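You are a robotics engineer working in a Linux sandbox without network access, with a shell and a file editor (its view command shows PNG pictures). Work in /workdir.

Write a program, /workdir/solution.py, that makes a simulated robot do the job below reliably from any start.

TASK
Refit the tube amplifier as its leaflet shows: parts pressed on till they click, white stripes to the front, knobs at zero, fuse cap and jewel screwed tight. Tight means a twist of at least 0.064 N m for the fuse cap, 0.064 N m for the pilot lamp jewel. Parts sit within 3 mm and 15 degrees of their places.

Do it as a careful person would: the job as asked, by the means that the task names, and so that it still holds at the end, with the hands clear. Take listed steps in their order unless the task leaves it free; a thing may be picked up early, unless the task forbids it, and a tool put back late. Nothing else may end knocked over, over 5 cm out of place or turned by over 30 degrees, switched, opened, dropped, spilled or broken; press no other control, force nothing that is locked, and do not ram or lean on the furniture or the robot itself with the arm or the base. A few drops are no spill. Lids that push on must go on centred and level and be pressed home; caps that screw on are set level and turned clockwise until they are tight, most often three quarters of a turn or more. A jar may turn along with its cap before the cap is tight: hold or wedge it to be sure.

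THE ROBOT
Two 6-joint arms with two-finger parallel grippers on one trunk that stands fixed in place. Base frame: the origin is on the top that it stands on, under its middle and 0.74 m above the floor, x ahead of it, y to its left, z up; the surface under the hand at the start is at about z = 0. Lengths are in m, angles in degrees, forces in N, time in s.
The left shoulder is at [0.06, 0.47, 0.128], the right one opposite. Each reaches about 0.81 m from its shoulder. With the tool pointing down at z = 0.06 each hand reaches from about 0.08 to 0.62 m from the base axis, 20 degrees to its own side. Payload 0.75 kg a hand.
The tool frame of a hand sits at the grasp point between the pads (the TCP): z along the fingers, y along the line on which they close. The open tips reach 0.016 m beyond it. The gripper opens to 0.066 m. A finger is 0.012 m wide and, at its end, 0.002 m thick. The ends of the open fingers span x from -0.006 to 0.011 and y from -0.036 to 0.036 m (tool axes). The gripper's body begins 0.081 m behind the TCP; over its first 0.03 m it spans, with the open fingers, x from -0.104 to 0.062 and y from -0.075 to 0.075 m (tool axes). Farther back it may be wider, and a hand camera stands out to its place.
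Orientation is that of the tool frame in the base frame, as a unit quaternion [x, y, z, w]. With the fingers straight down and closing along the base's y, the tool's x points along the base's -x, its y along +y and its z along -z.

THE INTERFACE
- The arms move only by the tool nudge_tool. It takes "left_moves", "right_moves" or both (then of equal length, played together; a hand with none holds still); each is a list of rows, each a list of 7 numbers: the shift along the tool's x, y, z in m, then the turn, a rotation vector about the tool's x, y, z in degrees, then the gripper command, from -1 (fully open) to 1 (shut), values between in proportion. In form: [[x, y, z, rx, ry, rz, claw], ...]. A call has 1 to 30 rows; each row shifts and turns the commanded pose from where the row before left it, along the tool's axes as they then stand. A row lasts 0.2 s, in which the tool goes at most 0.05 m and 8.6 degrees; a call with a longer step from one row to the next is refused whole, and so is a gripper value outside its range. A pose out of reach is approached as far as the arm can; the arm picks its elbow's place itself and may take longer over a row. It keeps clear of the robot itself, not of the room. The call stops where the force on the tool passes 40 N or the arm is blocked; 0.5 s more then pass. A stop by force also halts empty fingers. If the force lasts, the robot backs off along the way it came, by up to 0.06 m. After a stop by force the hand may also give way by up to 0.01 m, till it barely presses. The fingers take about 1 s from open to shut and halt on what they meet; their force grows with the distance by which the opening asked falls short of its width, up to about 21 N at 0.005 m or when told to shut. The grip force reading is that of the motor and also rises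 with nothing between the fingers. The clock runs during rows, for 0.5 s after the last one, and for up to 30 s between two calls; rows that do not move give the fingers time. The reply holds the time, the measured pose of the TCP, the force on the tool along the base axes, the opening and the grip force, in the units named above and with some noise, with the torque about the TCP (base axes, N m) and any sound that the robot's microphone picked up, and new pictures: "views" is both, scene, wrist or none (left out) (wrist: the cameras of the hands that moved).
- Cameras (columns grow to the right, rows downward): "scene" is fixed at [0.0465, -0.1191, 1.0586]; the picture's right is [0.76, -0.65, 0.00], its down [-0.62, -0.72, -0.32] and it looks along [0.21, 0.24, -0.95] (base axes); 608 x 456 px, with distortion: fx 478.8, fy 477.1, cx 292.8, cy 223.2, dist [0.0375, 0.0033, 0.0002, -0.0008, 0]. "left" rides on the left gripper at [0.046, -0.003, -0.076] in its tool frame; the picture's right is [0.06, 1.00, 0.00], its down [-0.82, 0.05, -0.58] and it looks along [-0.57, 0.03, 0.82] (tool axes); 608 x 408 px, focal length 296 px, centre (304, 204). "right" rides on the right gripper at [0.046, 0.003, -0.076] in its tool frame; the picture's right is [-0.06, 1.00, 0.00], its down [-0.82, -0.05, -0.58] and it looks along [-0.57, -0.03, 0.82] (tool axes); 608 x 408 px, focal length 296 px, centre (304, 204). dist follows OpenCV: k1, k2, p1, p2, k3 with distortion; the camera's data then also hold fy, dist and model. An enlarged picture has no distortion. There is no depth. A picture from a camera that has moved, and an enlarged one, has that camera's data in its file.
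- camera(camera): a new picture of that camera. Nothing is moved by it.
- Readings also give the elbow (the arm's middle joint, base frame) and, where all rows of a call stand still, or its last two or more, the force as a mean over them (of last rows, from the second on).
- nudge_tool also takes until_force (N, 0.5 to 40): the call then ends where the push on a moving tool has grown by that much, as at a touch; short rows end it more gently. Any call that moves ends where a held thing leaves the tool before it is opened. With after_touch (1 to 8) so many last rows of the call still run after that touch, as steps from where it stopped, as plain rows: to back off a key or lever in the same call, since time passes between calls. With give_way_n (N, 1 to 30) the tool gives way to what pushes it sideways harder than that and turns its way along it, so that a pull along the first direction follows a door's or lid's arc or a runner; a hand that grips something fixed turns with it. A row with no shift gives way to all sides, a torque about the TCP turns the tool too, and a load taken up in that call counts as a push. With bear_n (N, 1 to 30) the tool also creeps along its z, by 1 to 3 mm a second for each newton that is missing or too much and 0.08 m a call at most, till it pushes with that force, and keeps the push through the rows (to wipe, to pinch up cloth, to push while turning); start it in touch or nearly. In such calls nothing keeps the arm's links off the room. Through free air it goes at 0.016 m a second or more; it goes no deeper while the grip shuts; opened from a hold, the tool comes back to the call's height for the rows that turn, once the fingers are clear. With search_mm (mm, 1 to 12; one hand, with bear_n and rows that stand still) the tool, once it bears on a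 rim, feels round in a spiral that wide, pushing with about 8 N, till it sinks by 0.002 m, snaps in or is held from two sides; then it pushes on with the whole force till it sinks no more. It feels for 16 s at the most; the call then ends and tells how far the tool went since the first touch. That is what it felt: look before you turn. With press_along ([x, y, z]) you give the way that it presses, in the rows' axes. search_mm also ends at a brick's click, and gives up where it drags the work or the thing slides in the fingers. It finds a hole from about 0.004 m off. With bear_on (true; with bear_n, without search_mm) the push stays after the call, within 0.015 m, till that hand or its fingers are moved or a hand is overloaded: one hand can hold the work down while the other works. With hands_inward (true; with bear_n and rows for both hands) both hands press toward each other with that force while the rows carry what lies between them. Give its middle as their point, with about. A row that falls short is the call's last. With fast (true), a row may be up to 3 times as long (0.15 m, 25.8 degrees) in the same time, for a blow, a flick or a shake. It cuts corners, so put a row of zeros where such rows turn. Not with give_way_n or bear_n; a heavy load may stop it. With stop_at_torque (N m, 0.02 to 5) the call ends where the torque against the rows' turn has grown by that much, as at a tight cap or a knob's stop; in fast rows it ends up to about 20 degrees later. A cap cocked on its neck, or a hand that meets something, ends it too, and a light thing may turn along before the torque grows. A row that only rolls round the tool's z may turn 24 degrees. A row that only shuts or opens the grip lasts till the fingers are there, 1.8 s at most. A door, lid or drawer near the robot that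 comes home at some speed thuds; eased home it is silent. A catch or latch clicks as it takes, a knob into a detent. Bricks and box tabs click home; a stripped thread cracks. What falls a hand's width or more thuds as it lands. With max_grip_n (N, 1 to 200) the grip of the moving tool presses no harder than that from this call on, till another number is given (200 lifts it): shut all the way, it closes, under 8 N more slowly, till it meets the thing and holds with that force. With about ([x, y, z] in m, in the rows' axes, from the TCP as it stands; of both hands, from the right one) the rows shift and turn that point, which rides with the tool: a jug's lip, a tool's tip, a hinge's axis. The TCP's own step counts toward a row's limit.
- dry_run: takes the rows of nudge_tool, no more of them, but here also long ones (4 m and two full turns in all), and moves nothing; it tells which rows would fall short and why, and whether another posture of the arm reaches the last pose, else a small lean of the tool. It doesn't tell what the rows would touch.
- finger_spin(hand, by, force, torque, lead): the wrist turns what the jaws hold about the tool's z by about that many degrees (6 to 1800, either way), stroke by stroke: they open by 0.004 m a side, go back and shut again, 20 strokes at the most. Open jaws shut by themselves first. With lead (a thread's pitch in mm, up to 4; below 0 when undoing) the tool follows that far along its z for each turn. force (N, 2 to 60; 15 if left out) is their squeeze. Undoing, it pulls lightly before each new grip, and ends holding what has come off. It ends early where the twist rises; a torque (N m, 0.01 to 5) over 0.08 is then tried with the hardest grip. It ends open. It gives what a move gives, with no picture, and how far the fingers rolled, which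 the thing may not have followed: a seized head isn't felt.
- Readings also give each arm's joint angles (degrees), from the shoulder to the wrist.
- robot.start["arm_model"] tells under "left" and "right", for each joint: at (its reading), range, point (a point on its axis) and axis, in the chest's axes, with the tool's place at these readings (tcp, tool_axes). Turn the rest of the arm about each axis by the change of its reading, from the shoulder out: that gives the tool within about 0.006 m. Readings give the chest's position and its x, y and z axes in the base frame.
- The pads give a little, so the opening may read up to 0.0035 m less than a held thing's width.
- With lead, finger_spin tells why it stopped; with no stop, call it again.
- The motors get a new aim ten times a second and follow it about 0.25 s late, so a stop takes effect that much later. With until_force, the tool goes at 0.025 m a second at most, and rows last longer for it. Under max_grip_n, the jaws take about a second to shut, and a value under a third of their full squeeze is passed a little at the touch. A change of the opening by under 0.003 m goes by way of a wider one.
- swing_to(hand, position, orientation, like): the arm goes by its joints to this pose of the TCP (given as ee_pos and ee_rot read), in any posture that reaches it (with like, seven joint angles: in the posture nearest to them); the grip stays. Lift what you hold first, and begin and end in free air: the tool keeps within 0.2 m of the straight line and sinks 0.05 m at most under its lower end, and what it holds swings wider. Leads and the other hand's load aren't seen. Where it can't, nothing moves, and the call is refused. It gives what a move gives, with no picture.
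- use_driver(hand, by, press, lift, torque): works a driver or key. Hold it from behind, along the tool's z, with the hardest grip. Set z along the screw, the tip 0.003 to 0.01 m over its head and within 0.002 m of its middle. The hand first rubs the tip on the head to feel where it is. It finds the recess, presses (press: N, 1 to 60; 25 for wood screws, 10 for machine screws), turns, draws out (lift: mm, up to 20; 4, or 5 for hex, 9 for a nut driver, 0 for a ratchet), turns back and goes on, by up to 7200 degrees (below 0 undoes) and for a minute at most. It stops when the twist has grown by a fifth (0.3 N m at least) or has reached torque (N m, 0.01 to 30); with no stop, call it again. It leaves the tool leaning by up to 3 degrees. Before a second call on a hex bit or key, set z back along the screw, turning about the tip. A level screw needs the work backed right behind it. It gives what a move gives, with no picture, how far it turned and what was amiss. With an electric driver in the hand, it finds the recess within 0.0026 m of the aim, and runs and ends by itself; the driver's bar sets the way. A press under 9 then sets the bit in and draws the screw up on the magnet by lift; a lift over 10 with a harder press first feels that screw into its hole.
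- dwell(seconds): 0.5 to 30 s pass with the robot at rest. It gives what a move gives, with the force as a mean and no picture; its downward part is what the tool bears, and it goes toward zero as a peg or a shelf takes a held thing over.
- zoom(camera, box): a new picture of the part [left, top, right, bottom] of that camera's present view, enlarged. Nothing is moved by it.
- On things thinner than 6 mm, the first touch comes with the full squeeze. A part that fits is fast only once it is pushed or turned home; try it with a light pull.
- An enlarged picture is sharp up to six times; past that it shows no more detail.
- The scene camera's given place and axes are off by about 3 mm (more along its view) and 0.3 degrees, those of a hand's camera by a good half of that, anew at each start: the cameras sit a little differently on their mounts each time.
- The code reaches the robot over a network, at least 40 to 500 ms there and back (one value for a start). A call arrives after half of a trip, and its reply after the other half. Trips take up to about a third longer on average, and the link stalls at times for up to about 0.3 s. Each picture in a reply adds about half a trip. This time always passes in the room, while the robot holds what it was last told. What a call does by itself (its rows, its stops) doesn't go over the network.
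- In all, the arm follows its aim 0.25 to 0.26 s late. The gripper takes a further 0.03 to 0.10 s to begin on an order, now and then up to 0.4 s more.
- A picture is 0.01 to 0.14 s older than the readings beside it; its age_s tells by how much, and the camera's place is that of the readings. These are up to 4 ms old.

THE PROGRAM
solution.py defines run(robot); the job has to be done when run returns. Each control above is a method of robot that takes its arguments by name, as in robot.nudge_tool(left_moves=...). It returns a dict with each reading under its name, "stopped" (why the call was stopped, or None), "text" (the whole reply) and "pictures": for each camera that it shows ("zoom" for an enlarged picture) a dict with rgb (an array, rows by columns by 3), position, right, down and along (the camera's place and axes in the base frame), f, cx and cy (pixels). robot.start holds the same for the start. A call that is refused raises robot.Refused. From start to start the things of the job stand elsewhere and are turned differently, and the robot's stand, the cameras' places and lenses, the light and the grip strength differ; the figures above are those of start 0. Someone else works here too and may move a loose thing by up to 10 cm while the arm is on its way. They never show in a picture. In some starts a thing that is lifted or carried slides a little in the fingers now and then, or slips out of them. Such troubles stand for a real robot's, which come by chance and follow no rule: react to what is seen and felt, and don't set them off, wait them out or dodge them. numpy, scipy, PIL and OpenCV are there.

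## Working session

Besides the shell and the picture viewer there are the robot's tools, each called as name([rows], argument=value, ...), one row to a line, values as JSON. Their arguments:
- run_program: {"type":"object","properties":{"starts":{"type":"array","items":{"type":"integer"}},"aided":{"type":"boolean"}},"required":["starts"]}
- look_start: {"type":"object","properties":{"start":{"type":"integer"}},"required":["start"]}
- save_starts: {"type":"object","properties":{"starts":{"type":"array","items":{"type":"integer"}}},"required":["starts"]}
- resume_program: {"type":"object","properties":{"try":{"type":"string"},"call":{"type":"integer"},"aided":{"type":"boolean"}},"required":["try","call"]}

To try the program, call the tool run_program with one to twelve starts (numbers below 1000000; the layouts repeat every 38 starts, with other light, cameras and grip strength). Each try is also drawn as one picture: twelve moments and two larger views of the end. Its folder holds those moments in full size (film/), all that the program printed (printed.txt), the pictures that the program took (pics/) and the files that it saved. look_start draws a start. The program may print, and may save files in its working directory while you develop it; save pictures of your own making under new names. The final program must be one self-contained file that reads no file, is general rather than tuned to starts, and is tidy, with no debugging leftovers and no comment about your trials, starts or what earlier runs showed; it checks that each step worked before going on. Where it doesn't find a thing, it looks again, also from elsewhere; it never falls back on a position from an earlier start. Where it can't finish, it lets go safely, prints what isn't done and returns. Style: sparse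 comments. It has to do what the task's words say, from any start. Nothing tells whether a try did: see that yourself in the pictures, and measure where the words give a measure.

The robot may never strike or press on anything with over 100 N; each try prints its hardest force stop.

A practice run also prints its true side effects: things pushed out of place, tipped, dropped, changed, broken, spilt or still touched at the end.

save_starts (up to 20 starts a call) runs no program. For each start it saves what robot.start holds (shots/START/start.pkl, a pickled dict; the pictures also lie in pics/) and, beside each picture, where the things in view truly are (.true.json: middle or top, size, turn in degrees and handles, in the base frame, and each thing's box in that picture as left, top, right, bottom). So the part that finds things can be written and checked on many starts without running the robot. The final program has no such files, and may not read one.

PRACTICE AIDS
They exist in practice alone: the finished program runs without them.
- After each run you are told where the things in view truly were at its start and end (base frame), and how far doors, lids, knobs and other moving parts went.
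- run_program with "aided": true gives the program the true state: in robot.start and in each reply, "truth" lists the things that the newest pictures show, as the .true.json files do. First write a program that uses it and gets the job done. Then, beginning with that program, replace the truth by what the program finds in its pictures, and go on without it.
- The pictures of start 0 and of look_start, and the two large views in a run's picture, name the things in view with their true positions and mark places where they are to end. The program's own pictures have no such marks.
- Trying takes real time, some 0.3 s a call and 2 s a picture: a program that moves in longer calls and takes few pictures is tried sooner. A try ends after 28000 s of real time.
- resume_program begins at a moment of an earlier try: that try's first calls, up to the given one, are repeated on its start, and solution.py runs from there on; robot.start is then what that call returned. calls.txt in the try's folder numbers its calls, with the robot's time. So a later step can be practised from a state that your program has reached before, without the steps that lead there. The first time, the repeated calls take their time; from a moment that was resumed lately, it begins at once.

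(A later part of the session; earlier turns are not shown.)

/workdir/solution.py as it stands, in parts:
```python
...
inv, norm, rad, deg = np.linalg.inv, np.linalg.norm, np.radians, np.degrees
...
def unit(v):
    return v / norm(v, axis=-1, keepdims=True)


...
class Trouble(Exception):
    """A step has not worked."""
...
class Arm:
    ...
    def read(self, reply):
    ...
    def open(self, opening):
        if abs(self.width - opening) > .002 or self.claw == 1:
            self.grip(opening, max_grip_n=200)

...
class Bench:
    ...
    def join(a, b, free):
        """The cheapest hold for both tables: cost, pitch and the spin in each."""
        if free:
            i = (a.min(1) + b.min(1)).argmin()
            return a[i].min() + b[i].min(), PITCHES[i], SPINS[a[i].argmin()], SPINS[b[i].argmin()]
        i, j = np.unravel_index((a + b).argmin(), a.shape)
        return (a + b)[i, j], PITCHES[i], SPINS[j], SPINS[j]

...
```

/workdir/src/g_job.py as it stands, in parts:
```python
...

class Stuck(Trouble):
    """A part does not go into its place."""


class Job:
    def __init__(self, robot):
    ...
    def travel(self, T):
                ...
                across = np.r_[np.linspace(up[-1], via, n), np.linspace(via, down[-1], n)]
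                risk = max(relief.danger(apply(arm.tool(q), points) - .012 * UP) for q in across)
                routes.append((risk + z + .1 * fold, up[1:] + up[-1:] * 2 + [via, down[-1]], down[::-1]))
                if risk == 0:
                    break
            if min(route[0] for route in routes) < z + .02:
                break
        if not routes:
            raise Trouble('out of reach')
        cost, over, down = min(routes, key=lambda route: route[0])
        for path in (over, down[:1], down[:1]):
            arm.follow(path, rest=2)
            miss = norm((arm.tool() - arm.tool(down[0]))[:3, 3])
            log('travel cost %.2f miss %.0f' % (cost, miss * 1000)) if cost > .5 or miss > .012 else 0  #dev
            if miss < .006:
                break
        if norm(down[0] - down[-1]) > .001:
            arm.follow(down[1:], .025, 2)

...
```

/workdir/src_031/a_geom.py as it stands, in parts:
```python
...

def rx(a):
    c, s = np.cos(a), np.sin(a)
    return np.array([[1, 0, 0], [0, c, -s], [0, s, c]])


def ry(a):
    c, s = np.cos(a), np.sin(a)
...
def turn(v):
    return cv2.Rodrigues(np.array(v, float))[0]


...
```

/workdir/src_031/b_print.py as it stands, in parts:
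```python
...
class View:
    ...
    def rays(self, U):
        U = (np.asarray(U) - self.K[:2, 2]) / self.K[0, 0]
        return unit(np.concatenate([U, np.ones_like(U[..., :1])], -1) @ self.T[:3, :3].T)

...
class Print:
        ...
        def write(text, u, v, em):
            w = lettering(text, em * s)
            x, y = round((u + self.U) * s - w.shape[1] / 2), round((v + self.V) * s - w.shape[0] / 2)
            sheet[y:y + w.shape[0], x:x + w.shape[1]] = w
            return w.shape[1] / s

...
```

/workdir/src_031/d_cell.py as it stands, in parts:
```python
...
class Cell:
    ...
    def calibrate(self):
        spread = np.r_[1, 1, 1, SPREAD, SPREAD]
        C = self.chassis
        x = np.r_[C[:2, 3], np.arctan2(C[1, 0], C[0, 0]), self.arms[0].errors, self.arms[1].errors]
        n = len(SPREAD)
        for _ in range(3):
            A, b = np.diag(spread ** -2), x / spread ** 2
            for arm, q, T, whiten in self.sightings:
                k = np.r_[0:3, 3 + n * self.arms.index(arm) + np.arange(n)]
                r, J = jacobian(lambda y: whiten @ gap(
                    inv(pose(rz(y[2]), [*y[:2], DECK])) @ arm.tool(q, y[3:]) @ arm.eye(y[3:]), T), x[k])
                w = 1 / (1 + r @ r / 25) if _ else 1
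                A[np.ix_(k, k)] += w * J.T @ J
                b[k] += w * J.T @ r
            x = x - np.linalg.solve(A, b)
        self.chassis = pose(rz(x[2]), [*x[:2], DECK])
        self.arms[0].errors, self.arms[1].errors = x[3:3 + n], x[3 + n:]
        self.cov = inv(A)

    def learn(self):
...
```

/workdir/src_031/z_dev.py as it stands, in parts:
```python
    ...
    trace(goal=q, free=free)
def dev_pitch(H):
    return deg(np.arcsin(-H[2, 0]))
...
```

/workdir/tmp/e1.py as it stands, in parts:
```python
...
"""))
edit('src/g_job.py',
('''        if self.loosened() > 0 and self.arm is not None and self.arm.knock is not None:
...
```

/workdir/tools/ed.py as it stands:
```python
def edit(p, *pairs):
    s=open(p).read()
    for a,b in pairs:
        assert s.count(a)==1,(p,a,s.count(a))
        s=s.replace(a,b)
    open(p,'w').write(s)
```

```bash
cd /workdir && cat src/b_print.py src/b_shape.py | cut -c1-200
```

```text
# Sections of a finger (mm): height above the TCP, span along x, thickness.
FINGER = np.array([(-16, -3.5, 8.5, 2), (0, -9, 14, 10), (20, -16, 21, 20), (45, -25, 30, 27), (55, -18, 22, 27), (75, -18, 22, 27)])
BODY = [(-18, 22, 75, 75), (42, 64, 12, 72), (-34, 64, 22, 97), (-110, -34, 26, 97), (-35, 35, 35, 150), (-35, 35, 35, 190)]


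def finger(opening, side):
    h = np.r_[-16:44:4., 45, 55, 65, 75]
    x0, x1, thick = (np.interp(h, FINGER[:, 0], column)[:, None] for column in FINGER[:, 1:].T)
    along, across = np.array([0, .25, .5, .75, 1, 0, .25, .5, .75, 1, 0, 1]), np.repeat([0, 1, .5], [5, 5, 2])
    return np.stack(np.broadcast_arrays(x0 + (x1 - x0) * along, side * (500 * opening + thick * across), -h[:, None]), -1).reshape(-1, 3) / 1000


@lru_cache(64)
def hand_points(opening):
    plates = [[(x, y, -h) for x in np.linspace(x0, x1, int((x1 - x0) / 10) + 2) for y in np.linspace(-w, w, int(w / 5) + 2)]
              for x0, x1, w, h in BODY]
    return np.concatenate([finger(opening, -1), finger(opening, 1), np.concatenate(plates) / 1000])


def arm_hulls(sign, q):
    T, elbow, wrist, _ = chain(sign, q)
    joints, cube = [shoulder(sign) * [1, 1, 0], shoulder(sign), elbow, wrist], corners([-.035] * 3, [.035] * 3)
    return [np.r_[a + cube, b + cube] for a, b in zip(joints, joints[1:])] + [apply(T, hand_points(.066))]


# ---------------------------------------------------------------- pictures

def lookup(image, U):
    flat = np.resize(U.astype(np.float32), (-(-U[..., 0].size // 1024), 1024, 2))
    out = cv2.remap(image, flat, None, cv2.INTER_LINEAR, borderMode=cv2.BORDER_REPLICATE)
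    return out.reshape(-1, *image.shape[2:])[:U[..., 0].size].reshape(*U.shape[:-1], *image.shape[2:])


class View:
    """A picture with its camera; T is the camera's pose in the frame being worked in."""

    def __init__(self, pic, T, q=None):
        self.rgb, self.T, self.q = np.ascontiguousarray(pic['rgb'], np.uint8), T, q
        self.K = np.array([[pic['f'], 0, pic['cx'] - .5], [0, pic['f'], pic['cy'] - .5], [0, 0, 1]])
        self.floor = np.float32(.08 * np.percentile(self.grey[::4, ::4], 85) + 1)
        self.blocks, self.wood = [], None
        self.open = np.ones((len(self.rgb) // 4 + 1, self.rgb.shape[1] // 4 + 1), np.uint8)

    def cover(self, points):
        """Leave out what lies behind the hull of these points."""
        hull = cv2.convexHull(np.int32(np.clip(self.project(points), -1e4, 1e4) / 4))
        cv2.fillConvexPoly(self.open, hull, 0)

    @property
    def grey(self):
        return cv2.transform(self.rgb.astype(np.float32), np.full((1, 3), 1 / 3))

    @lru_cache(8)
    def layer(self, level):
        return cv2.GaussianBlur(cv2.log(self.rgb + self.floor), (0, 0), 2 ** (level / 2))

    @lru_cache(8)
    def crests(self, level, spread):
        """Edges of any contrast, as vectors of twice their angle."""
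        sigma, add = 2 ** (level / 2), np.ones((1, 3))
        gx, gy = (cv2.Sobel(self.layer(level), -1, i, 1 - i, scale=sigma / 3.2) for i in (1, 0))
        xx, yy, xy = (cv2.transform(a * b, add) for a, b in ((gx, gx), (gy, gy), (gx, gy)))
        field = np.dstack([xx - yy, 2 * xy]) / (cv2.dilate(xx + yy, np.ones((2 * round(1.5 * sigma) + 1,) * 2)) + .0012)[..., None]
        return cv2.GaussianBlur(field, (0, 0), spread) * np.float32(np.hypot(1, spread / (.7 * sigma)))

    def sample(self, U, blur):
        """Logarithm of the colour at these pixels."""
        return lookup(self.layer(round(2 * np.log2(max(blur, .6)))), U)

    def project(self, X, T=None):
        T = self.T if T is None else T
        c = (np.asarray(X) - T[:3, 3]) @ T[:3, :3]
        return c[..., :2] / np.maximum(c[..., 2:], 1e-3) * self.K[0, 0] + self.K[:2, 2]

    def rays(self, U):
        U = (np.asarray(U) - self.K[:2, 2]) / self.K[0, 0]
        return unit(np.concatenate([U, np.ones_like(U[..., :1])], -1) @ self.T[:3, :3].T)

    def inside(self, U, margin=1):
        return ((U >= margin) & (U <= np.array(self.rgb.shape[1::-1]) - 1 - margin)).all(-1)

    def shows(self, U):
        return self.inside(U) & (lookup(self.open, U / 4) > 0)


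def reported(pic):
    return pose(Rot.from_matrix(np.array([pic['right'], pic['down'], pic['along']]).T).as_matrix(), pic['position'])


def enlarge(robot, camera, T, points, margin):
    """An enlarged picture of these points from a camera at pose T."""
    lens, c = robot.start['pictures'][camera], apply(inv(T), points)
    U = c[:, :2] / np.maximum(c[:, 2:], 1e-3) * lens['f'] + [lens['cx'], lens['cy']]
    size = np.array(lens['rgb'].shape[1::-1])
    half = size / 2 * np.clip((np.ptp(U, axis=0) * (1 + margin) / size).max(), 1 / 6, .98)
    middle = np.clip((U.min(0) + U.max(0)) / 2, half, size - half)
    reply = robot.zoom(camera=camera, box=[int(v) for v in np.r_[middle - half, middle + half]])
    dev_text(reply)  #dev
    return reply['pictures']['zoom']


def corners(low, high):
    return np.array([[x, y, z] for x in (low[0], high[0]) for y in (low[1], high[1]) for z in (low[2], high[2])])


def vertex(y):
    return .5 * (y[0] - y[2]) / np.minimum(y[0] - 2 * y[1] + y[2], -1e-9)


# ---------------------------------------------------------------- the chassis and its print

DECK = .056
DIALS, FRONT_ROW = [-125, -84, -43, -2, 39], 66
WORDS = [('POWER', -112.3, -28.3, 7.73), ('POWER', -52.3, -28.3, 7.73), ('RECTIFIER', 7.8, -28.35, 6.63),
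         ('PREAMP', -112.2, 31.55, 7.3), ('PREAMP', -57.15, 31.55, 7.3), ('PREAMP', -2.1, 31.5, 7.3),
         ('FILTER', 57.7, 39.5, 7.58), ('FILTER', 115.6, 39.5, 7.58), ('GAIN', -125.1, 88.55, 7.2),
         ('BASS', -84.2, 88.55, 7.2), ('MIDDLE', -43.25, 88.55, 7.44), ('TREBLE', -2.3, 88.55, 7.44),
         ('VOLUME', 38.75, 88.4, 7.11), ('PILOT', 82.65, 88.4, 7.2), ('FUSE 2', 121.15, 88.45, 6.96)]
ARROWS = [(-112, -35.1), (-52, -35.1), (8, -35.1), (57.9, 32.75), (115.8, 32.75)]
ADVANCE = dict(zip('ABCDEFGILMNOPRSTUVW 012', [.722, .722, .722, .722, .667, .611, .778, .278, .611, .833, .722, .778,
                                               .667, .722, .667, .611, .722, .667, .944, .278, .556, .556, .556]))


def on_deck(u, v, h=0):
    """Chassis frame (m) from millimetres to the right, to the front and up from the deck's middle."""
    return np.array([-v, -u, h]) / 1000


def lettering(text, em):
    out = np.zeros((round(.7 * em), round(sum(ADVANCE[c] for c in text) * em)), np.float32)
    x = 0
    for c in text:
        if c != ' ':
            glyph = cv2.putText(np.zeros((200, 200), np.uint8), c, (30, 160), cv2.FONT_HERSHEY_SIMPLEX, 5, 255, 25)
            a, b, w, h = cv2.boundingRect(glyph)
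            i = round(x + em * (.01 if c in 'ATVW' else .04 if c in 'COGS012' else .067))
            j = round(x + em * (ADVANCE[c] - (.067 if c in 'IMNU' else .01 if c in 'ATVW' else .035)))
            out[:, i:j] = cv2.resize(glyph[b:b + h, a:a + w], (j - i, len(out)), interpolation=cv2.INTER_AREA) / 255
        x += ADVANCE[c] * em
    return out


class Print:
    """The white print on the deck, used to tell where a camera is."""
    U, V = 180, 125

    def __init__(self):
        s = 12
        sheet = np.zeros((2 * self.V * s, 2 * self.U * s), np.float32)

        def fill(points):
            cv2.fillConvexPoly(sheet, np.int32(np.round(((np.array(points) + [self.U, self.V]) * s - .5) * 16)), 1., shift=4)

        def write(text, u, v, em):
            w = lettering(text, em * s)
            x, y = round((u + self.U) * s - w.shape[1] / 2), round((v + self.V) * s - w.shape[0] / 2)
            sheet[y:y + w.shape[0], x:x + w.shape[1]] = w
            return w.shape[1] / s

        self.large, self.small = [], []
        for text, u, v, em in WORDS:
            w = write(text, u, v, em)
            self.large.append((u, v, w / 2 + 1, 4))
            self.small += [(u + k * w / 4, v, w / 4 + .5, 3.8) for k in (-1, 1)]
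        for u, v in ARROWS:
            fill([(u, v - 2.9), (u + 3.3, v + 2.7), (u - 3.3, v + 2.7)])
            self.small.append((u, v + .8, 5, 3))
        for u in DIALS:
            write('0', u - 14, 79.9, 6.9)
            write('10', u + 13.2, 79.9, 5.7)
            for k in range(-5, 6):
                d = np.array([np.sin(rad(27 * k)), -np.cos(rad(27 * k))])
                n, c, r = d[::-1] * [.45, -.45], np.array([u, FRONT_ROW + .05]), 14.5 if k % 5 else 15.6
                fill([c + 12.2 * d + n, c + r * d + n, c + r * d - n, c + 12.2 * d - n])
            self.large += [(u, 53, 13, 4.5), (u, 79.3, 17, 4.8)]
            self.small += [(u, 53.2, 8, 3.8), (u - 12.7, 64, 3.3, 8.5), (u + 12.7, 64, 3.3, 8.5),
                           (u - 12.4, 78.7, 4.8, 5), (u + 12.4, 78.7, 5, 5)]
        self.sheets = {k: cv2.GaussianBlur(cv2.resize(sheet, None, fx=k / s, fy=k / s, interpolation=cv2.INTER_AREA),
                                           (0, 0), max(.7, .45 * k)) for k in (1, 2, 4)}

    @staticmethod
    def flatten(view, T, s, U, V):
        A = np.array([[0, -1 / s, V - .5 / s], [-1 / s, 0, U - .5 / s], [0, 0, 1000]]) / 1000
        H = view.K @ inv(T)[:3][:, [0, 1, 3]] @ A
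        return cv2.warpPerspective(view.grey, H, (2 * U * s, 2 * V * s), flags=cv2.WARP_INVERSE_MAP | cv2.INTER_CUBIC), H

    def match(self, view, T, s, patches, reach, least):
        flat, H = self.flatten(view, T, s, self.U, self.V)
        r, X, U = int(np.ceil(reach * s)), [], []
        for u, v, a, b in patches:
            x0, x1, y0, y1 = [round(t * s) for t in (u - a + self.U, u + a + self.U, v - b + self.V, v + b + self.V)]
            h = H @ np.array([[x0, x1, x0, x1], [y0, y0, y1, y1], [1, 1, 1, 1]])
            if h[2].min() <= 0 or not view.inside((h[:2] / h[2]).T).all():
                continue
            m = cv2.matchTemplate(flat[y0 - r:y1 + r, x0 - r:x1 + r], self.sheets[s][y0:y1, x0:x1], cv2.TM_CCOEFF_NORMED)
            _, score, _, (j, k) = cv2.minMaxLoc(m)
            if score > least and 0 < j < 2 * r and 0 < k < 2 * r:
                c = np.array([x0 + x1 - 1, y0 + y1 - 1]) / 2
                h = H @ np.r_[c + [j - r + vertex(m[k, j - 1:j + 2]), k - r + vertex(m[k - 1:k + 2, j])], 1]
                U.append(h[:2] / h[2])
                X.append(on_deck((c[0] + .5) / s - self.U, (c[1] + .5) / s - self.V))
        return np.array(X), np.array(U)

    def locate(self, view, guess, rough=False, doubt=None):
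        """The camera's pose in the chassis frame with its covariance, or None."""
        stages = [(1, self.large, 16, .6, 1.5), (2, self.large, 6, .6, .7)] if rough else [(2, self.large, 5, .7, .5)]
        sigma = np.repeat(doubt or ([.05, .01] if rough else [.006, .002]), 3)
        T = guess
        for s, patches, reach, least, noise in stages + [(2, self.small, 2.5, .7, .3), (4, self.small, 1, .75, .12)]:
            X, U = self.match(view, T, s, patches, reach, least)
            if len(X) < (3 if patches is self.large else 5):
                if rough or patches is self.small:
                    return None
                continue
            noise *= (view.K[0, 0] / 296) ** .8
            for scale in (32, 16, 8, 4, 2, 2, 2):
                r, J = jacobian(lambda x: (view.project(X, shifted(T, x)) - U).ravel() / noise, np.zeros(6))
                miss = norm(r.reshape(-1, 2), axis=1)
                w = np.repeat((1 + (miss / scale) ** 2) ** -2, 2)
                A = J.T @ (J * w[:, None])
                T = shifted(T, -np.linalg.solve(A + np.diag(sigma ** -2), J.T @ (w * r) + gap(T, guess) / sigma ** 2))
        good = (miss < 3).sum()
        if good < max(10 if rough else 5, .65 * len(miss)):
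            return None
        return T, inv(A + np.diag(sigma ** -2) / 100), good

    def search(self, view):
        """Rough pose of the chassis in the view's frame."""
        def band(im):
            im = cv2.GaussianBlur(im, (0, 0), 2)
            return cv2.resize(im - cv2.GaussianBlur(im, (0, 0), 6), None, fx=.5, fy=.5, interpolation=cv2.INTER_AREA)

        marks, found, light = band(self.sheets[1][25:-25, 25:-25]), [], view.grey.mean()
        for yaw in range(-42, 43, 3):
            C = pose(rz(rad(yaw)), [.36, .03, DECK])
            flat = self.flatten(view, inv(C) @ view.T, 1, 340, 270)[0]
            ground = cv2.morphologyEx(flat, cv2.MORPH_OPEN, np.ones((5, 5)))
            thin = np.clip((flat - ground) / (np.abs(ground) + .12 * light), 0, .6)
            _, score, _, (j, k) = cv2.minMaxLoc(cv2.matchTemplate(band(thin), marks, cv2.TM_CCORR))
            found.append((score, C @ pose(p=on_deck(2 * j + 155 - 340, 2 * k + 100 - 270))))
        return [C for _, C in sorted(found, key=lambda t: -t[0])[:4]]


# ---------------------------------------------------------------- shapes of the parts

# Colours as logarithms of the ratio to the bench's red, green and blue.
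TINTS = dict(bench=(0, 0, 0), glass=(-.1, -.06, .04), steel=(-.12, -.1, -.04), lid=(-.05, .2, .55), hole=(-1.5, -1.3, -1.),
             dot=(-.7, -.45, -.05), black=(-1.5, -1.4, -1.2), sheen=(-1.1, -.85, -.45), cream=(.25, .42, .55),
             shade=(-.15, -.05, 0), skirt=(-.15, -.05, 0), red=(0, -1.6, -1.1), brass=(-.1, -.3, -1.), gold=(0, -.05, -.6),
             brown=(-.75, -1.3, -1.5), mica=(-.2, 0, .25), chrome=(-.8, -.6, -.3), plate=(-1., -.85, -.55),
             label=(.05, .15, .25), neck=(-.55, -.8, -.75), dusk=(-.9, -.8, -.6), rack=(-.35, -.55, -.55), rim=(-.5, -.9, -.95), stem=(-1.1, -.95, -.7))


class Shape:
    """A solid of revolution, from profiles that run upward: radius and height (mm), tint of the face that ends there."""

    def __init__(self, *profiles, lines=()):
        faces = [(a[0], a[1], b[0], b[1] + .01 * (a[1] == b[1]), b[2]) for p in profiles for a, b in zip(p, p[1:])]
        self.profiles, self.lines = profiles, lines
        self.faces = np.array([f[:4] for f in faces], float)
        self.names = np.array([f[4] for f in faces] + ['bench'])
        self.tints = np.array([TINTS[n] for n in self.names], np.float32)
        self.rings = np.array([a[:2] for p in profiles for a in p if a[0] > .5 and p[-1][2] != 'plate'], float)
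        self.height, self.radius = self.rings[:, 1].max() / 1000, self.rings[:, 0].max() / 1000
        self.cache, self.plain = {}, Shape(*profiles) if lines else self

    def cast(self, eye, rays):
        """The face that each ray shows (-1 for none) and the distance to the first opaque one."""
        r0, h0, r1, h1 = self.faces.T
        k, d = (r1 - r0) / (h1 - h0), rays[:, :, None]
        r = r0 + k * (eye[2] - h0)
        a = d[:, 0] ** 2 + d[:, 1] ** 2 - (k * d[:, 2]) ** 2
        b = eye[0] * d[:, 0] + eye[1] * d[:, 1] - r * k * d[:, 2]
        square = b * b - a * (eye[0] ** 2 + eye[1] ** 2 - r * r)
        t = (np.array([-1, 1])[:, None, None] * np.sqrt(np.abs(square)) - b) / a
        s = (eye[2] + t * d[:, 2] - h0) / (h1 - h0)
        t = np.where((square > 0) & (s >= 0) & (s <= 1), t, np.inf).min(0)
        ranked = t + 1e4 * (self.names[:-1] == 'glass')
        return np.where(np.isfinite(t.min(1)), ranked.argmin(1), -1), ranked.min(1)

    def edges(self, eye, spacing):
        """Points on the edges seen from an eye at [x, 0, z]: places, normals, faces on either side."""
        key = (round(eye[0] * 500), round(eye[2] * 500), round(spacing * 1e4))
        if key not in self.cache:
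            eye, spacing = np.array([2. * key[0] + .01, 0, 2 * key[1]]), key[2] / 10
            X, D = [], []
            for r, h in self.rings:
                n = max(8, int(6.3 * r / spacing))
                a = (np.arange(n) + .5) * 2 * np.pi / n
                X.append(np.c_[r * np.cos(a), r * np.sin(a), h + 0 * a])
                D.append(np.c_[-np.sin(a), np.cos(a), 0 * a])
            for (r0, h0, r1, h1), name in zip(self.faces, self.names):
                c = (r0 + (r1 - r0) / (h1 - h0) * (eye[2] - h0)) / eye[0]
                if abs(c) < 1 and name != 'plate':
                    n = max(1, int(np.hypot(r1 - r0, h1 - h0) * np.hypot(eye[0], 30) / norm(eye) / spacing))
                    for s in np.sqrt(1 - c * c) * np.array([-1, 1]):
                        a, b = np.array([r0 * c, r0 * s, h0]), np.array([r1 * c, r1 * s, h1])
                        X.append(a + (b - a) * ((np.arange(n) + .5) / n)[:, None])
                        D.append(np.tile(b - a, (n, 1)))
            X, D = np.concatenate(X), np.concatenate(D)
            N = unit(np.cross(X - eye, D))
            (a, near), (b, far) = (self.cast(eye, unit(X + e * N - eye)) for e in (-.03, .03))
            depth = norm(X - eye, axis=1)
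            seen = (np.minimum(near, far) > depth - 2) & (self.names[a] != self.names[b])
            self.cache[key] = X[seen] / 1000, N[seen], a[seen], b[seen]
        return self.cache[key]


FLUTES = [(r * np.cos(rad(7.5 * k)), r * np.sin(rad(7.5 * k))) for k, r in enumerate([9.65, 9.65, 10.5, 10.5] * 12)][1:]
POINTER = [(10.6, -.95), (.5, -.95), (.5, .95), (10.6, .95), (10.6, -.95)]
PEG = [(0, 0), (4, 0, 'black'), (4, 14, 'black')]
SHAPES = dict(
    power=Shape(PEG + [(16.15, 14, 'brown'), (16.15, 33.3, 'brown'), (14.7, 33.3, 'rim'), (0, 33.3, 'neck')],
                [(7, 42), (7, 79.5, 'plate')], [(0, 80.5), (12.05, 80.5, 'mica')],
                [(11.5, 89.4), (8.3, 95.5, 'chrome'), (0, 98, 'chrome')],
                [(14.7, 33.3), (14.7, 91.5, 'glass'), (12.2, 96.7, 'glass'), (6, 100, 'glass'), (0, 101, 'glass')]),
    rectifier=Shape(PEG + [(16.15, 14, 'black'), (16.15, 33, 'black'), (14.5, 33, 'sheen'), (0, 33, 'dusk')],
                    [(6, 42), (6, 70, 'plate')], [(0, 71), (12.05, 71, 'mica')],
                    [(11.5, 80), (8.4, 86, 'chrome'), (0, 88.5, 'chrome')],
                    [(14.5, 33), (19, 54, 'glass'), (14.3, 73, 'glass'), (13, 85, 'glass'), (7, 91, 'glass'), (0, 92, 'glass')]),
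    capacitor=Shape(PEG + [(16, 14, 'black'), (16, 22, 'black'), (17.4, 22, 'steel'), (17.4, 74.5, 'steel'),
                           (15.9, 76, 'steel'), (6, 76, 'lid'), (0, 76, 'dot')]),
    preamp=Shape([(0, 16), (9.65, 16, 'mica')], [(6.5, 18), (6.5, 34.4, 'plate')], [(0, 35.4), (9.65, 35.4, 'mica')],
                 [(9.45, 42.2), (7, 47.7, 'chrome'), (0, 50.5, 'chrome')],
                 [(9.7, 7), (10.9, 9, 'glass'), (10.9, 45.5, 'glass'), (7, 51, 'glass'), (1.3, 53, 'glass'), (1.1, 57, 'glass')]),
    shield=Shape([(14.05, 0), (14.05, 63.3, 'steel'), (4.95, 63.3, 'lid'), (0, 63.3, 'hole')]),
    bulb=Shape([(4, 0), (4.55, .8, 'brass'), (4.55, 10, 'brass'), (1.25, 10, 'gold'), (.6, 18.3, 'stem'), (0, 18.3, 'stem')],
               [(6.2, 10), (6.2, 23, 'glass'), (4, 26.6, 'glass'), (0, 28, 'glass')]),
    fuse=Shape([(3.2, 0), (3.2, 6, 'steel'), (0, 6, 'dot')], [(3.2, 26), (3.2, 31.5, 'steel'), (2.65, 32, 'steel'), (0, 32, 'lid')],
               [(2.85, 6), (2.85, 26, 'glass')]),
    jewel=Shape([(11.6, 0), (11.6, 4, 'steel'), (11.9, 15.8, 'steel'), (10.4, 15.8, 'mica'), (10.4, 22.4, 'red'),
                 (7.6, 27.6, 'red'), (3.8, 29.6, 'red'), (0, 30, 'red')]),
    cap=Shape([(11.2, 0), (11.2, 8.8, 'black'), (11.75, 8.8, 'black'), (11.75, 27.5, 'black'), (0, 27.5, 'sheen')]),
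    knob=Shape([(11.5, 0), (11.5, 3, 'shade'), (10.3, 4.4, 'skirt'), (10.25, 19.1, 'shade'), (0, 19.1, 'cream')], lines=(FLUTES, POINTER)))
RACKED = dict(fuse=Shape([(0, 16), (3.7, 16, 'hole')], *SHAPES['fuse'].profiles[1:]),
              preamp=Shape([(0, 7), (7, 7, 'dusk')], *SHAPES['preamp'].profiles))
```

```bash
cd /workdir && cat src/b_sight.py src/b_spot.py | cut -c1-200
```

```text
def facing(P, view):
    eye = apply(inv(P), view.T[:3, 3])
    return P @ pose(rz(np.arctan2(eye[1], eye[0]))), np.array([norm(eye[:2]), 0, eye[2]])


class Outline:
    """The edges that a part at a pose should show in a close view."""
    WIDTHS = .0012, .0008, .0004, .0003, .0003

    def __init__(self, view, shape, P, width, lowest):
        F, eye = facing(P, view)
        X, N, a, b = shape.edges(eye, min(1.5 * width, shape.radius / 3.5))
        clear = np.isin(shape.names, ('bench', 'glass'))
        self.step = shape.tints[b] - shape.tints[a]
        weight = np.where(clear[a] & clear[b], .2, np.clip(norm(self.step, axis=1), .4, 1)) * (X[:, 2] >= lowest)
        self.X, N, self.weight = self.details(shape, P, eye, X[:, 2], apply(F, X), N @ F[:3, :3].T, weight)
        self.view, self.U = view, view.project(self.X)
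        self.normal = unit(view.project(self.X + 1e-4 * N) - self.U)
        self.scale = view.K[0, 0] / norm(self.X.mean(0) - view.T[:3, 3])
        self.width = max(width * self.scale, 1.)
        self.weight *= view.shows(self.U)

    def details(self, shape, P, eye, heights, X, N, weight):
        weight = np.where(weight > 0, np.maximum(weight, .6), 0)
        if not shape.lines or eye[2] < 2 * shape.height:
            return X, N, weight
        ends = np.array([(a, b) for line in shape.lines for a, b in zip(line, line[1:])]) / 1000
        ends = apply(P, np.dstack([ends, np.full(ends.shape[:2], shape.height)]))
        ends = np.repeat(ends, 1 + (norm(ends[:, 1] - ends[:, 0], axis=1) / .0015).astype(int), 0)
        along = ends[:, 1] - ends[:, 0]
        on_top, low = ends[:, 0] + along * (.2 + np.arange(len(ends)) * .37 % .6)[:, None], heights < .0035
        normals = unit(np.cross(on_top - apply(P, eye[2] * UP), along))
        return np.r_[X[low], on_top], np.r_[N[low], normals], np.r_[weight[low], np.ones(len(ends))]

    def motion(self, P, axes):
        """Pixels that each point moves for each of these twists about the pose."""
        arm = self.X - P[:3, 3]
        return np.stack([(self.view.project(self.X + 1e-4 * (np.cross(a[:3], arm) + a[3:])) - self.U) / 1e-4 for a in axes], -1)

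    def score(self, shifts):
        field = self.view.crests(round(2 * np.log2(max(.00015 * self.scale, .9))), round(self.width) / 2)
        seen, (x, y) = lookup(field, self.U + shifts), self.normal.T
        return np.minimum(seen[..., 0] * (x * x - y * y) + seen[..., 1] * (2 * x * y), 1) @ self.weight


class Silhouette(Outline):
    """The steps in colour that a part on the bench should show in a distant view."""
    WIDTHS = .0024, .0012, .0006, .0006

    def details(self, shape, P, eye, heights, X, N, weight):
        return X, N, weight * self.step.any(1)

    def score(self, shifts):
        U, n = self.U + shifts, self.normal * self.width
        seen = self.view.sample(U + n, .6 * self.width) - self.view.sample(U - n, .6 * self.width)
        size, blind = np.sqrt((seen * seen).sum(-1)), norm(self.step, axis=1) < .3
        return (np.where(blind, size, (seen * unit(self.step + 1e-6)).sum(-1)) / (size + .18) - .35 * blind) @ self.weight


SLIDE = np.c_[np.zeros((3, 3)), np.eye(3)]


def fit(views, shape, P, axes, lowest=0., Edges=Outline):
    """Move a pose along these twists (each as long as its doubt) until the part's edges meet the pictures'."""
    axes, x, rng = np.array(axes, float), np.zeros(len(axes)), np.random.default_rng(0)
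    widths = [w for w in Edges.WIDTHS if w <= max(shape.radius / 3.5, .0008)]
    for level, width in enumerate(widths):
        Q, last = shifted(P, x @ axes), level == len(widths) - 1
        outlines = [Edges(v, shape, Q, width, lowest) for v in views]
        total = sum(o.weight.sum() for o in outlines)
        if total < 3:
            return P, 0.
        moves = [o.motion(Q, axes) for o in outlines]
        J = np.concatenate([np.einsum('nik,ni->nk', m, o.normal) * np.sqrt(o.weight / total)[:, None] / o.width
                            for m, o in zip(moves, outlines)])
        values, basis = np.linalg.eigh(J.T @ J)
        step = np.minimum((.2 if last else .5) / np.sqrt(np.abs(values) + 1e-9), .6)
        count = int(min(np.prod(3.5 / step if level == 0 else step * 0 + 6), 4000 if level == 0 else 1200))
        draws = rng.normal(size=(count, len(x))) * (.85 if level == 0 else 1.4 * step) * (np.arange(count) > 0)[:, None] @ basis.T
        score = np.concatenate([sum(o.score((d @ m.reshape(-1, len(x)).T).reshape(len(d), -1, 2)) for m, o in zip(moves, outlines))
                                for d in np.array_split(draws, count // 500 + 1)]) / total
        rank = score - .012 * ((draws + x) ** 2).sum(1)
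        near = np.exp((rank - rank.max()) / .008)
        x = x + (near @ draws / near.sum() if level > 1 else draws[rank.argmax()])
    return shifted(P, x @ axes), float(score[rank.argmax()])


# Radius and height (mm) of the ends of a part's stripe, its width, and whether it is lighter or darker (0: either).
MARKS = dict(power=((16.2, 17), (16.2, 31), 3, 1), rectifier=((16.2, 17), (16.2, 31), 3, 1),
             capacitor=((7.5, 76), (14.5, 76), 3.2, 0), knob=((3.5, 19.1), (9, 19.1), 1.6, -1))


def find_mark(views, kind, near):
    """The angle of the stripe or pointer in the frame of a part near this pose, and how clear that is."""
    low, high, width, polarity = MARKS[kind]
    angles, total = rad(np.arange(360)), np.zeros(360)
    out, (r, h) = np.c_[np.cos(angles), np.sin(angles), 0 * angles], np.linspace(low, high, 12).T / 1000
    X, across = r[:, None, None] * out + h[:, None, None] * UP, np.cross(UP, out) * width / 1000
    for view in views:
        P = fit([view], SHAPES[kind], near, SLIDE * [[.002], [.002], [.001]], .014)[0] if low[0] == high[0] else near
        eye = apply(inv(P), view.T[:3, 3])
        size = width / 1000 * view.K[0, 0] / norm(eye - X.mean((0, 1)))
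        strips = lambda blur, *offsets: np.array([view.sample(view.project(apply(P, X + k * across)), blur * size) for k in offsets])
        if polarity:
            left, middle, right = strips(.25, -1.1, 0, 1.1).mean(-1) * polarity
            ridge = np.percentile(np.clip(middle - np.maximum(left, right), 0, None), 35, axis=0)
        else:
            steps = norm(np.diff(strips(.05, -1.1, -.72, -.28, .28, .72, 1.1).reshape(6, 3, 4, 360, 3).mean(2), axis=0), axis=-1)
            ridge = .6 * np.log1p(steps[[1, 3]] / (.02 + steps[[0, 4]] + steps[2])).mean((0, 1))
        if low[0] == high[0]:
            ridge *= np.clip((unit(eye[:2] - r[0] * out[:, :2]) * out[:, :2]).sum(1) * 5 - .5, 0, 1)
        total += ridge * (view.shows(view.project(apply(P, X))).mean(0) > .65)
    best = total.argmax()
    off = wrap(angles - angles[best])
    weight = (np.abs(off) < rad(14)) * np.maximum(total - (total[best] + np.median(total)) / 2, 1e-9)
    return angles[best] + weight @ off / weight.sum(), total[best] - total[np.abs(off) > rad(25)].max()


# ---------------------------------------------------------------- searching the bench

CELL, PLAN = .0015, (500, 760)
TO_BENCH = np.array([[0, -CELL, .75], [-CELL, 0, .64], [0, 0, 1]])
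CELLS = np.stack(np.meshgrid(.75 - CELL * np.arange(PLAN[0]), .64 - CELL * np.arange(PLAN[1]), indexing='ij'), -1).astype(np.float32)
# Seen from above: height (mm) of a part's rings, their radii and how the colour inside differs from that outside.
RINGS = dict(knob=(19, [(10.3, (.25, .42, .55))]), cap=(27, [(11.7, (-1.1, -.85, -.45))]),
             shield=(63.3, [(14, (-.5, 0, .7)), (5, (-1, -1, -1))]), capacitor=(77, [(17, (-.5, 0, .7)), (6, (-1, -1, -1))]))
# Height (mm), radius and colour of the parts that show as a patch.
PATCHES = dict(bulb=(7, 4.5, 'brass'), jewel=(22, 8, 'red'), cap=(20, 9, 'black'))
# Ranges of brightness, warmth and greenness against the bench's.
HUES = np.array([[1 / 3, 1 / 3, 1 / 3], [1, 0, -1], [-.6, 1, -.4]])
COLOURS = dict(bench=[(-.9, .5), (-.13, .17), (-.03, .03)], rack=[(-1., .1), (-.15, .25), (-.12, -.033)],
               brass=[(-1.5, .6), (-.1, 2), (.035, .3)], red=[(-2, .5), (.1, 3), (-2, -.2)],
               black=[(-4, -.6), (-.8, 0), (-.1, .1)], paper=[(-.45, 1), (-.7, -.2), (-.07, .05)])


def cell_of(points):
    return (np.array([.64, .75]) - np.asarray(points)[..., 1::-1]) / CELL


def paint(plan, points, value):
    """Fill the hull of these points."""
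    return cv2.fillConvexPoly(plan, cv2.convexHull(np.int32(np.round(cell_of(points) * 8))), value, shift=3)


def from_above(view, image, height, scale=1, nearest=False):
    """The picture as it falls on a level plane."""
    H = view.K @ inv(view.T)[:3] @ np.array([[1, 0, 0], [0, 1, 0], [0, 0, height], [0, 0, 1]]) @ TO_BENCH
    return cv2.warpPerspective(image, np.diag([1 / scale, 1 / scale, 1]) @ H, PLAN[::-1],
                               flags=cv2.WARP_INVERSE_MAP | (cv2.INTER_NEAREST if nearest else cv2.INTER_LINEAR))


def sharpness(view, height):
    """How well a view shows each cell of a level plane, from 0 to 1."""
    eye = view.T[:3, 3].astype(np.float32)
    square = ((CELLS - eye[:2]) ** 2).sum(-1) + (eye[2] - height) ** 2
    pixel = square / (eye[2] - height) / view.K[0, 0]
    ahead = (CELLS - eye[:2]) @ view.T[:2, 2] + (height - eye[2]) * view.T[2, 2] > 0
    shown = cv2.erode(from_above(view, view.open, height, 4, True), np.ones((9, 9)))
    for block in view.blocks:
        if block[:, 2].max() > height:
            rays = np.c_[block[:, :2], np.maximum(block[:, 2], height)] - eye
            paint(shown, eye + rays * (height - eye[2]) / rays[:, 2:], 0)
    return (shown * ahead / (1 + (pixel / .0014) ** 2)).astype(np.float32)


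def ring_kernel(radius):
    n = int(radius / CELL) + 3
    y, x = np.mgrid[-n:n + 1, -n:n + 1].astype(np.float32)
    r = np.hypot(x, y) + 1e-6
    w = np.exp(-.5 * ((r - radius / CELL) / .7) ** 2)
    return -x / r * w / w.sum(), -y / r * w / w.sum()


def ring_map(views, height, rings):
    total, weights = np.zeros(PLAN, np.float32), np.full(PLAN, .4, np.float32)
    for view in views:
        weight, response = sharpness(view, height / 1000), 0
        for radius, colour in rings:
            flat = from_above(view, cv2.transform(view.layer(0), unit(np.array([colour], float))), height / 1000)
            gx, gy = cv2.Sobel(flat, -1, 1, 0), cv2.Sobel(flat, -1, 0, 1)
            size = cv2.magnitude(gx, gy) + .3
            kx, ky = ring_kernel(radius / 1000)
            response = response + (cv2.filter2D(gx / size, -1, kx) + cv2.filter2D(gy / size, -1, ky)) / len(rings)
        total += weight * cv2.dilate(np.maximum(response, 0), np.ones((3, 3))) ** 2
        weights += weight
    return np.sqrt(cv2.GaussianBlur(total / weights, (0, 0), .8).clip(0))


def peaks(score, count, apart=.015):
    score, found = score.copy(), []
    for _ in range(count):
        _, best, _, (j, i) = cv2.minMaxLoc(score)
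        found.append((best, CELLS[i, j].astype(float)))
        cv2.circle(score, (j, i), int(apart / CELL), -1, -1)
    return found


def bench_hue(views):
    hues = np.concatenate([cv2.transform(v.layer(0)[::8, ::8], HUES).reshape(-1, 3) for v in views])
    return np.median(hues[(hues[:, 1] > .28) & (hues[:, 1] < .7) & (np.abs(hues[:, 2] - .015) < .04)], axis=0)


def coloured(view, name):
    low, high = np.array(COLOURS[name]).T + view.wood
    return cv2.inRange(cv2.transform(view.layer(0), HUES), low, high)


def mosaic(views, feature, height):
    """The mean over the views of a feature of their pixels, in each cell of a level plane."""
    total, weights = np.zeros(PLAN, np.float32), np.full(PLAN, .1, np.float32)
    for view in views:
        weight = sharpness(view, height)
        total += weight * from_above(view, feature(view), height)
        weights += weight
    return total / weights


def colour_map(views, name, height):
    return mosaic(views, lambda view: coloured(view, name), height) / 255


def greyness(view):
    return np.clip((view.wood[1] - .06 - cv2.transform(view.layer(0), HUES[1:2])) / .2, 0, 1).astype(np.float32)


def standing_out(image, points):
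    """How much brighter a map is within the hull of these points, set about each cell, than round it."""
    n, middle = 60, PLAN[0] // 2
    inside = paint(np.zeros(PLAN, np.float32), points[:, :2] + CELLS[middle, middle], 1)[middle - n:middle + n + 1, middle - n:middle + n + 1]
    rim = np.float32(mean_within(inside, .011) > .001) - (mean_within(inside, .002) > .001)
    return cv2.filter2D(image, -1, inside / inside.sum() - 1.3 * rim / rim.sum())


def bare_bench(views, heights):
    """For each height, the cells through which some view shows the bench."""
    bare = np.zeros((len(heights), *PLAN), bool)
    for view in views:
        wood = cv2.morphologyEx(coloured(view, 'bench'), cv2.MORPH_CLOSE, np.ones((2, 2)))
        wood = cv2.erode(cv2.morphologyEx(wood, cv2.MORPH_OPEN, np.ones((9, 9))), np.ones((3, 3)))
        for k, height in enumerate(heights):
            bare[k] |= (from_above(view, wood, height) > 200) & (sharpness(view, height) > .1)
    return bare


def mean_within(image, outer, inner=0):
    n = int(outer / CELL) + 1
    r = np.hypot(*np.mgrid[-n:n + 1, -n:n + 1]) * CELL
    kernel = ((r <= outer) & (r >= inner)).astype(np.float32)
    return cv2.filter2D(image.astype(np.float32), -1, kernel / kernel.sum())


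def patch_map(views, height, radius, colour):
    share, radius = colour_map(views, colour, height / 1000), radius / 1000
    return mean_within(share, radius) - 2 * mean_within(share, 2 * radius + .012, 2 * radius + .004)


RACK = np.array([.108, .08, .02])
RACK_HOLES = dict(power=[(.081, .0533, .006), (.027, -.0533, .006)], rectifier=[(.081, -.0533, .006)],
                  preamp=[(.027, 0, .013), (-.027, .0533, .013), (-.027, -.0533, .013)], fuse=[(-.081, -.0533, .004)])


def find_rack(views):
    share, best = colour_map(views, 'rack', RACK[2]), (-1, None)
    offsets = np.stack(np.mgrid[-100:101, -100:101], -1) * -CELL
    for step, count in ((4, 12), (.5, 5)):
        middle = 0 if best[1] is None else np.arctan2(best[1][1, 0], best[1][0, 0])
        for yaw in middle + rad(step) * np.arange(-count, count + 1):
            outside = (np.abs(offsets @ rz(yaw)[:2, :2]) - RACK[:2]).max(-1)
            kernel = np.clip(-outside / CELL, -1, 1) * (np.abs(outside) < .014)
            _, score, _, (j, i) = cv2.minMaxLoc(cv2.filter2D(share, -1, (kernel / kernel.clip(0).sum()).astype(np.float32)))
            if score > best[0]:
                best = score, pose(rz(yaw), [*CELLS[i, j], 0])
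    return best[1]


def best_views(views, point, count):
    def clear(view):
        way = view.T[:3, 3] - point
        for block in view.blocks:
            X = point + way * np.linspace(.01, .5, 40)[:, None]
            hull = cv2.convexHull(np.float32(block[:, :2]))
            if any(cv2.pointPolygonTest(hull, x[:2], False) > 0 for x in X[X[:, 2] < block[:, 2].max()]):
                return False
        return view.shows(view.project(point + .012 * np.r_[np.eye(3), -np.eye(3)])).all()

    return sorted(filter(clear, views), key=lambda v: norm(v.T[:3, 3] - point) ** 2 / v.T[2, 3] / v.K[0, 0])[:count]
```

```bash
cd /workdir && cat > tmp/e2.py <<'E'
import sys; sys.path.insert(0,'tools')
from ed import edit
edit('src/b_print.py',('''    def rays(self, U):
        U = (np.asarray(U) - self.K[:2, 2]) / self.K[0, 0]
        return unit(np.concatenate([U, np.ones_like(U[..., :1])], -1) @ self.T[:3, :3].T)

''',''))
edit('src/d_cell.py',("        self.cov = inv(A)\n",""))
s=open('src/g_job.py').read().replace('''class Stuck(Trouble):
    """A part does not go into its place."""


''','').replace('Stuck(','Trouble(')
open('src/g_job.py','w').write(s)
E
python tmp/e2.py; cat > tools/final.py <<'E'
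import glob,re,ast,sys
src=''.join(open(f).read() for f in sorted(glob.glob('/workdir/src/[a-y]*.py')))
src=''.join(l for l in src.splitlines(True) if not l.rstrip().endswith('#dev'))
out=sys.argv[1] if len(sys.argv)>1 else '/workdir/solution.py'
open(out,'w').write(src)
tree=ast.parse(src)
words=re.findall(r'\w+',src)
for n in ast.walk(tree):
    if isinstance(n,(ast.FunctionDef,ast.ClassDef)) and words.count(n.name)<2 and not n.name.startswith('__'): print('unused',n.name)
    if isinstance(n,ast.FunctionDef):
        st={m.id for m in ast.walk(n) if isinstance(m,ast.Name) and isinstance(m.ctx,ast.Store)}|{a.arg for a in n.args.args}
        ld={m.id for m in ast.walk(n) if isinstance(m,ast.Name) and isinstance(m.ctx,ast.Load)}
        if st-ld-{'_','self'}: print(n.name,'never reads',st-ld-{'_','self'})
    if isinstance(n,ast.Attribute) and isinstance(n.ctx,ast.Store) and words.count(n.attr)<2: print('unused attr',n.attr)
for n in tree.body:
    if isinstance(n,ast.Assign):
        for m in ast.walk(n.targets[0]):
            if isinstance(m,ast.Name) and words.count(m.id)<2: print('unused const',m.id)
print(len(src.splitlines()),'lines; longest',max(map(len,src.splitlines())),'| dev words:',[w for w in set(words) if w.startswith('dev_') or w in('log','keep','note','MM','pickle')])
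E
python tools/final.py tmp/final.py; python -m pyflakes tmp/final.py 2>&1 | head; sh tools/mk.sh && python tools/mock.py 114 x 2>&1 | tail -2; cp -r src src_033
```

```text
unused rx
details never reads {'shape', 'heights', 'P', 'eye'}
travel never reads {'cost'}
2021 lines; longest 152 | dev words: ['log']
python3.13: No module named pyflakes
opening changes at ['rectifier'] 574.8000000000003
sim 1578 calls 687 pics 95 cpu 76
```

```bash
cd /workdir && grep -n -B6 -A3 "opening changes" tools/mock.py | cut -c1-200; grep -ln "rx(" tools/*.py | head; cat > tmp/e3.py <<'E'
import sys; sys.path.insert(0,'tools')
from ed import edit
edit('src/a_geom.py',('''def rx(a):
    c, s = np.cos(a), np.sin(a)
    return np.array([[1, 0, 0], [0, c, -s], [0, s, c]])


''',''))
edit('src/g_job.py',("        cost, over, down = min(routes, key=lambda route: route[0])\n","        _, over, down = min(routes, key=lambda route: route[0])\n        cost = _  #dev\n"))
edit('src/z_dev.py',("def dev_pitch(H):","def rx(a): return turn([a, 0, 0])\ndef dev_pitch(H):"))
E
python tmp/e3.py; sh tools/mk.sh; cp src/* src_033/
```

```text
26-                    if o['stop_at_torque']>.09: r.turn=0
27-                    break
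28-        want=(1-rows[-1][6])*.033
29-        if abs(want-S[2])>.003 and not(want==0 and job.load): r.t+=.8
30-        if abs(want-S[2])>.002 and job.bench.parts:
31-            X=apply(a.tool(S[1]),hand_points(round(min(want,S[2]) if want else S[2],3)));near=[p.kind for p in job.bench.parts if p.distance(X)<.001 and p is not CUR[0]]
32:            if near: print('opening changes at',near,r.t)
33-        S[2]=want or CUR[0].spec.width-.0015
34-        z=apply(a.tool(S[1]),job.load.grip[:3,3])[2]-DECK-job.load.spec.seat if job.load else apply(a.tool(S[1]),[0,0,.016])[2]-DECK-.0653
35-        p=job.load if job.load else CUR[0]
tools/amp.py
tools/pr.py
```

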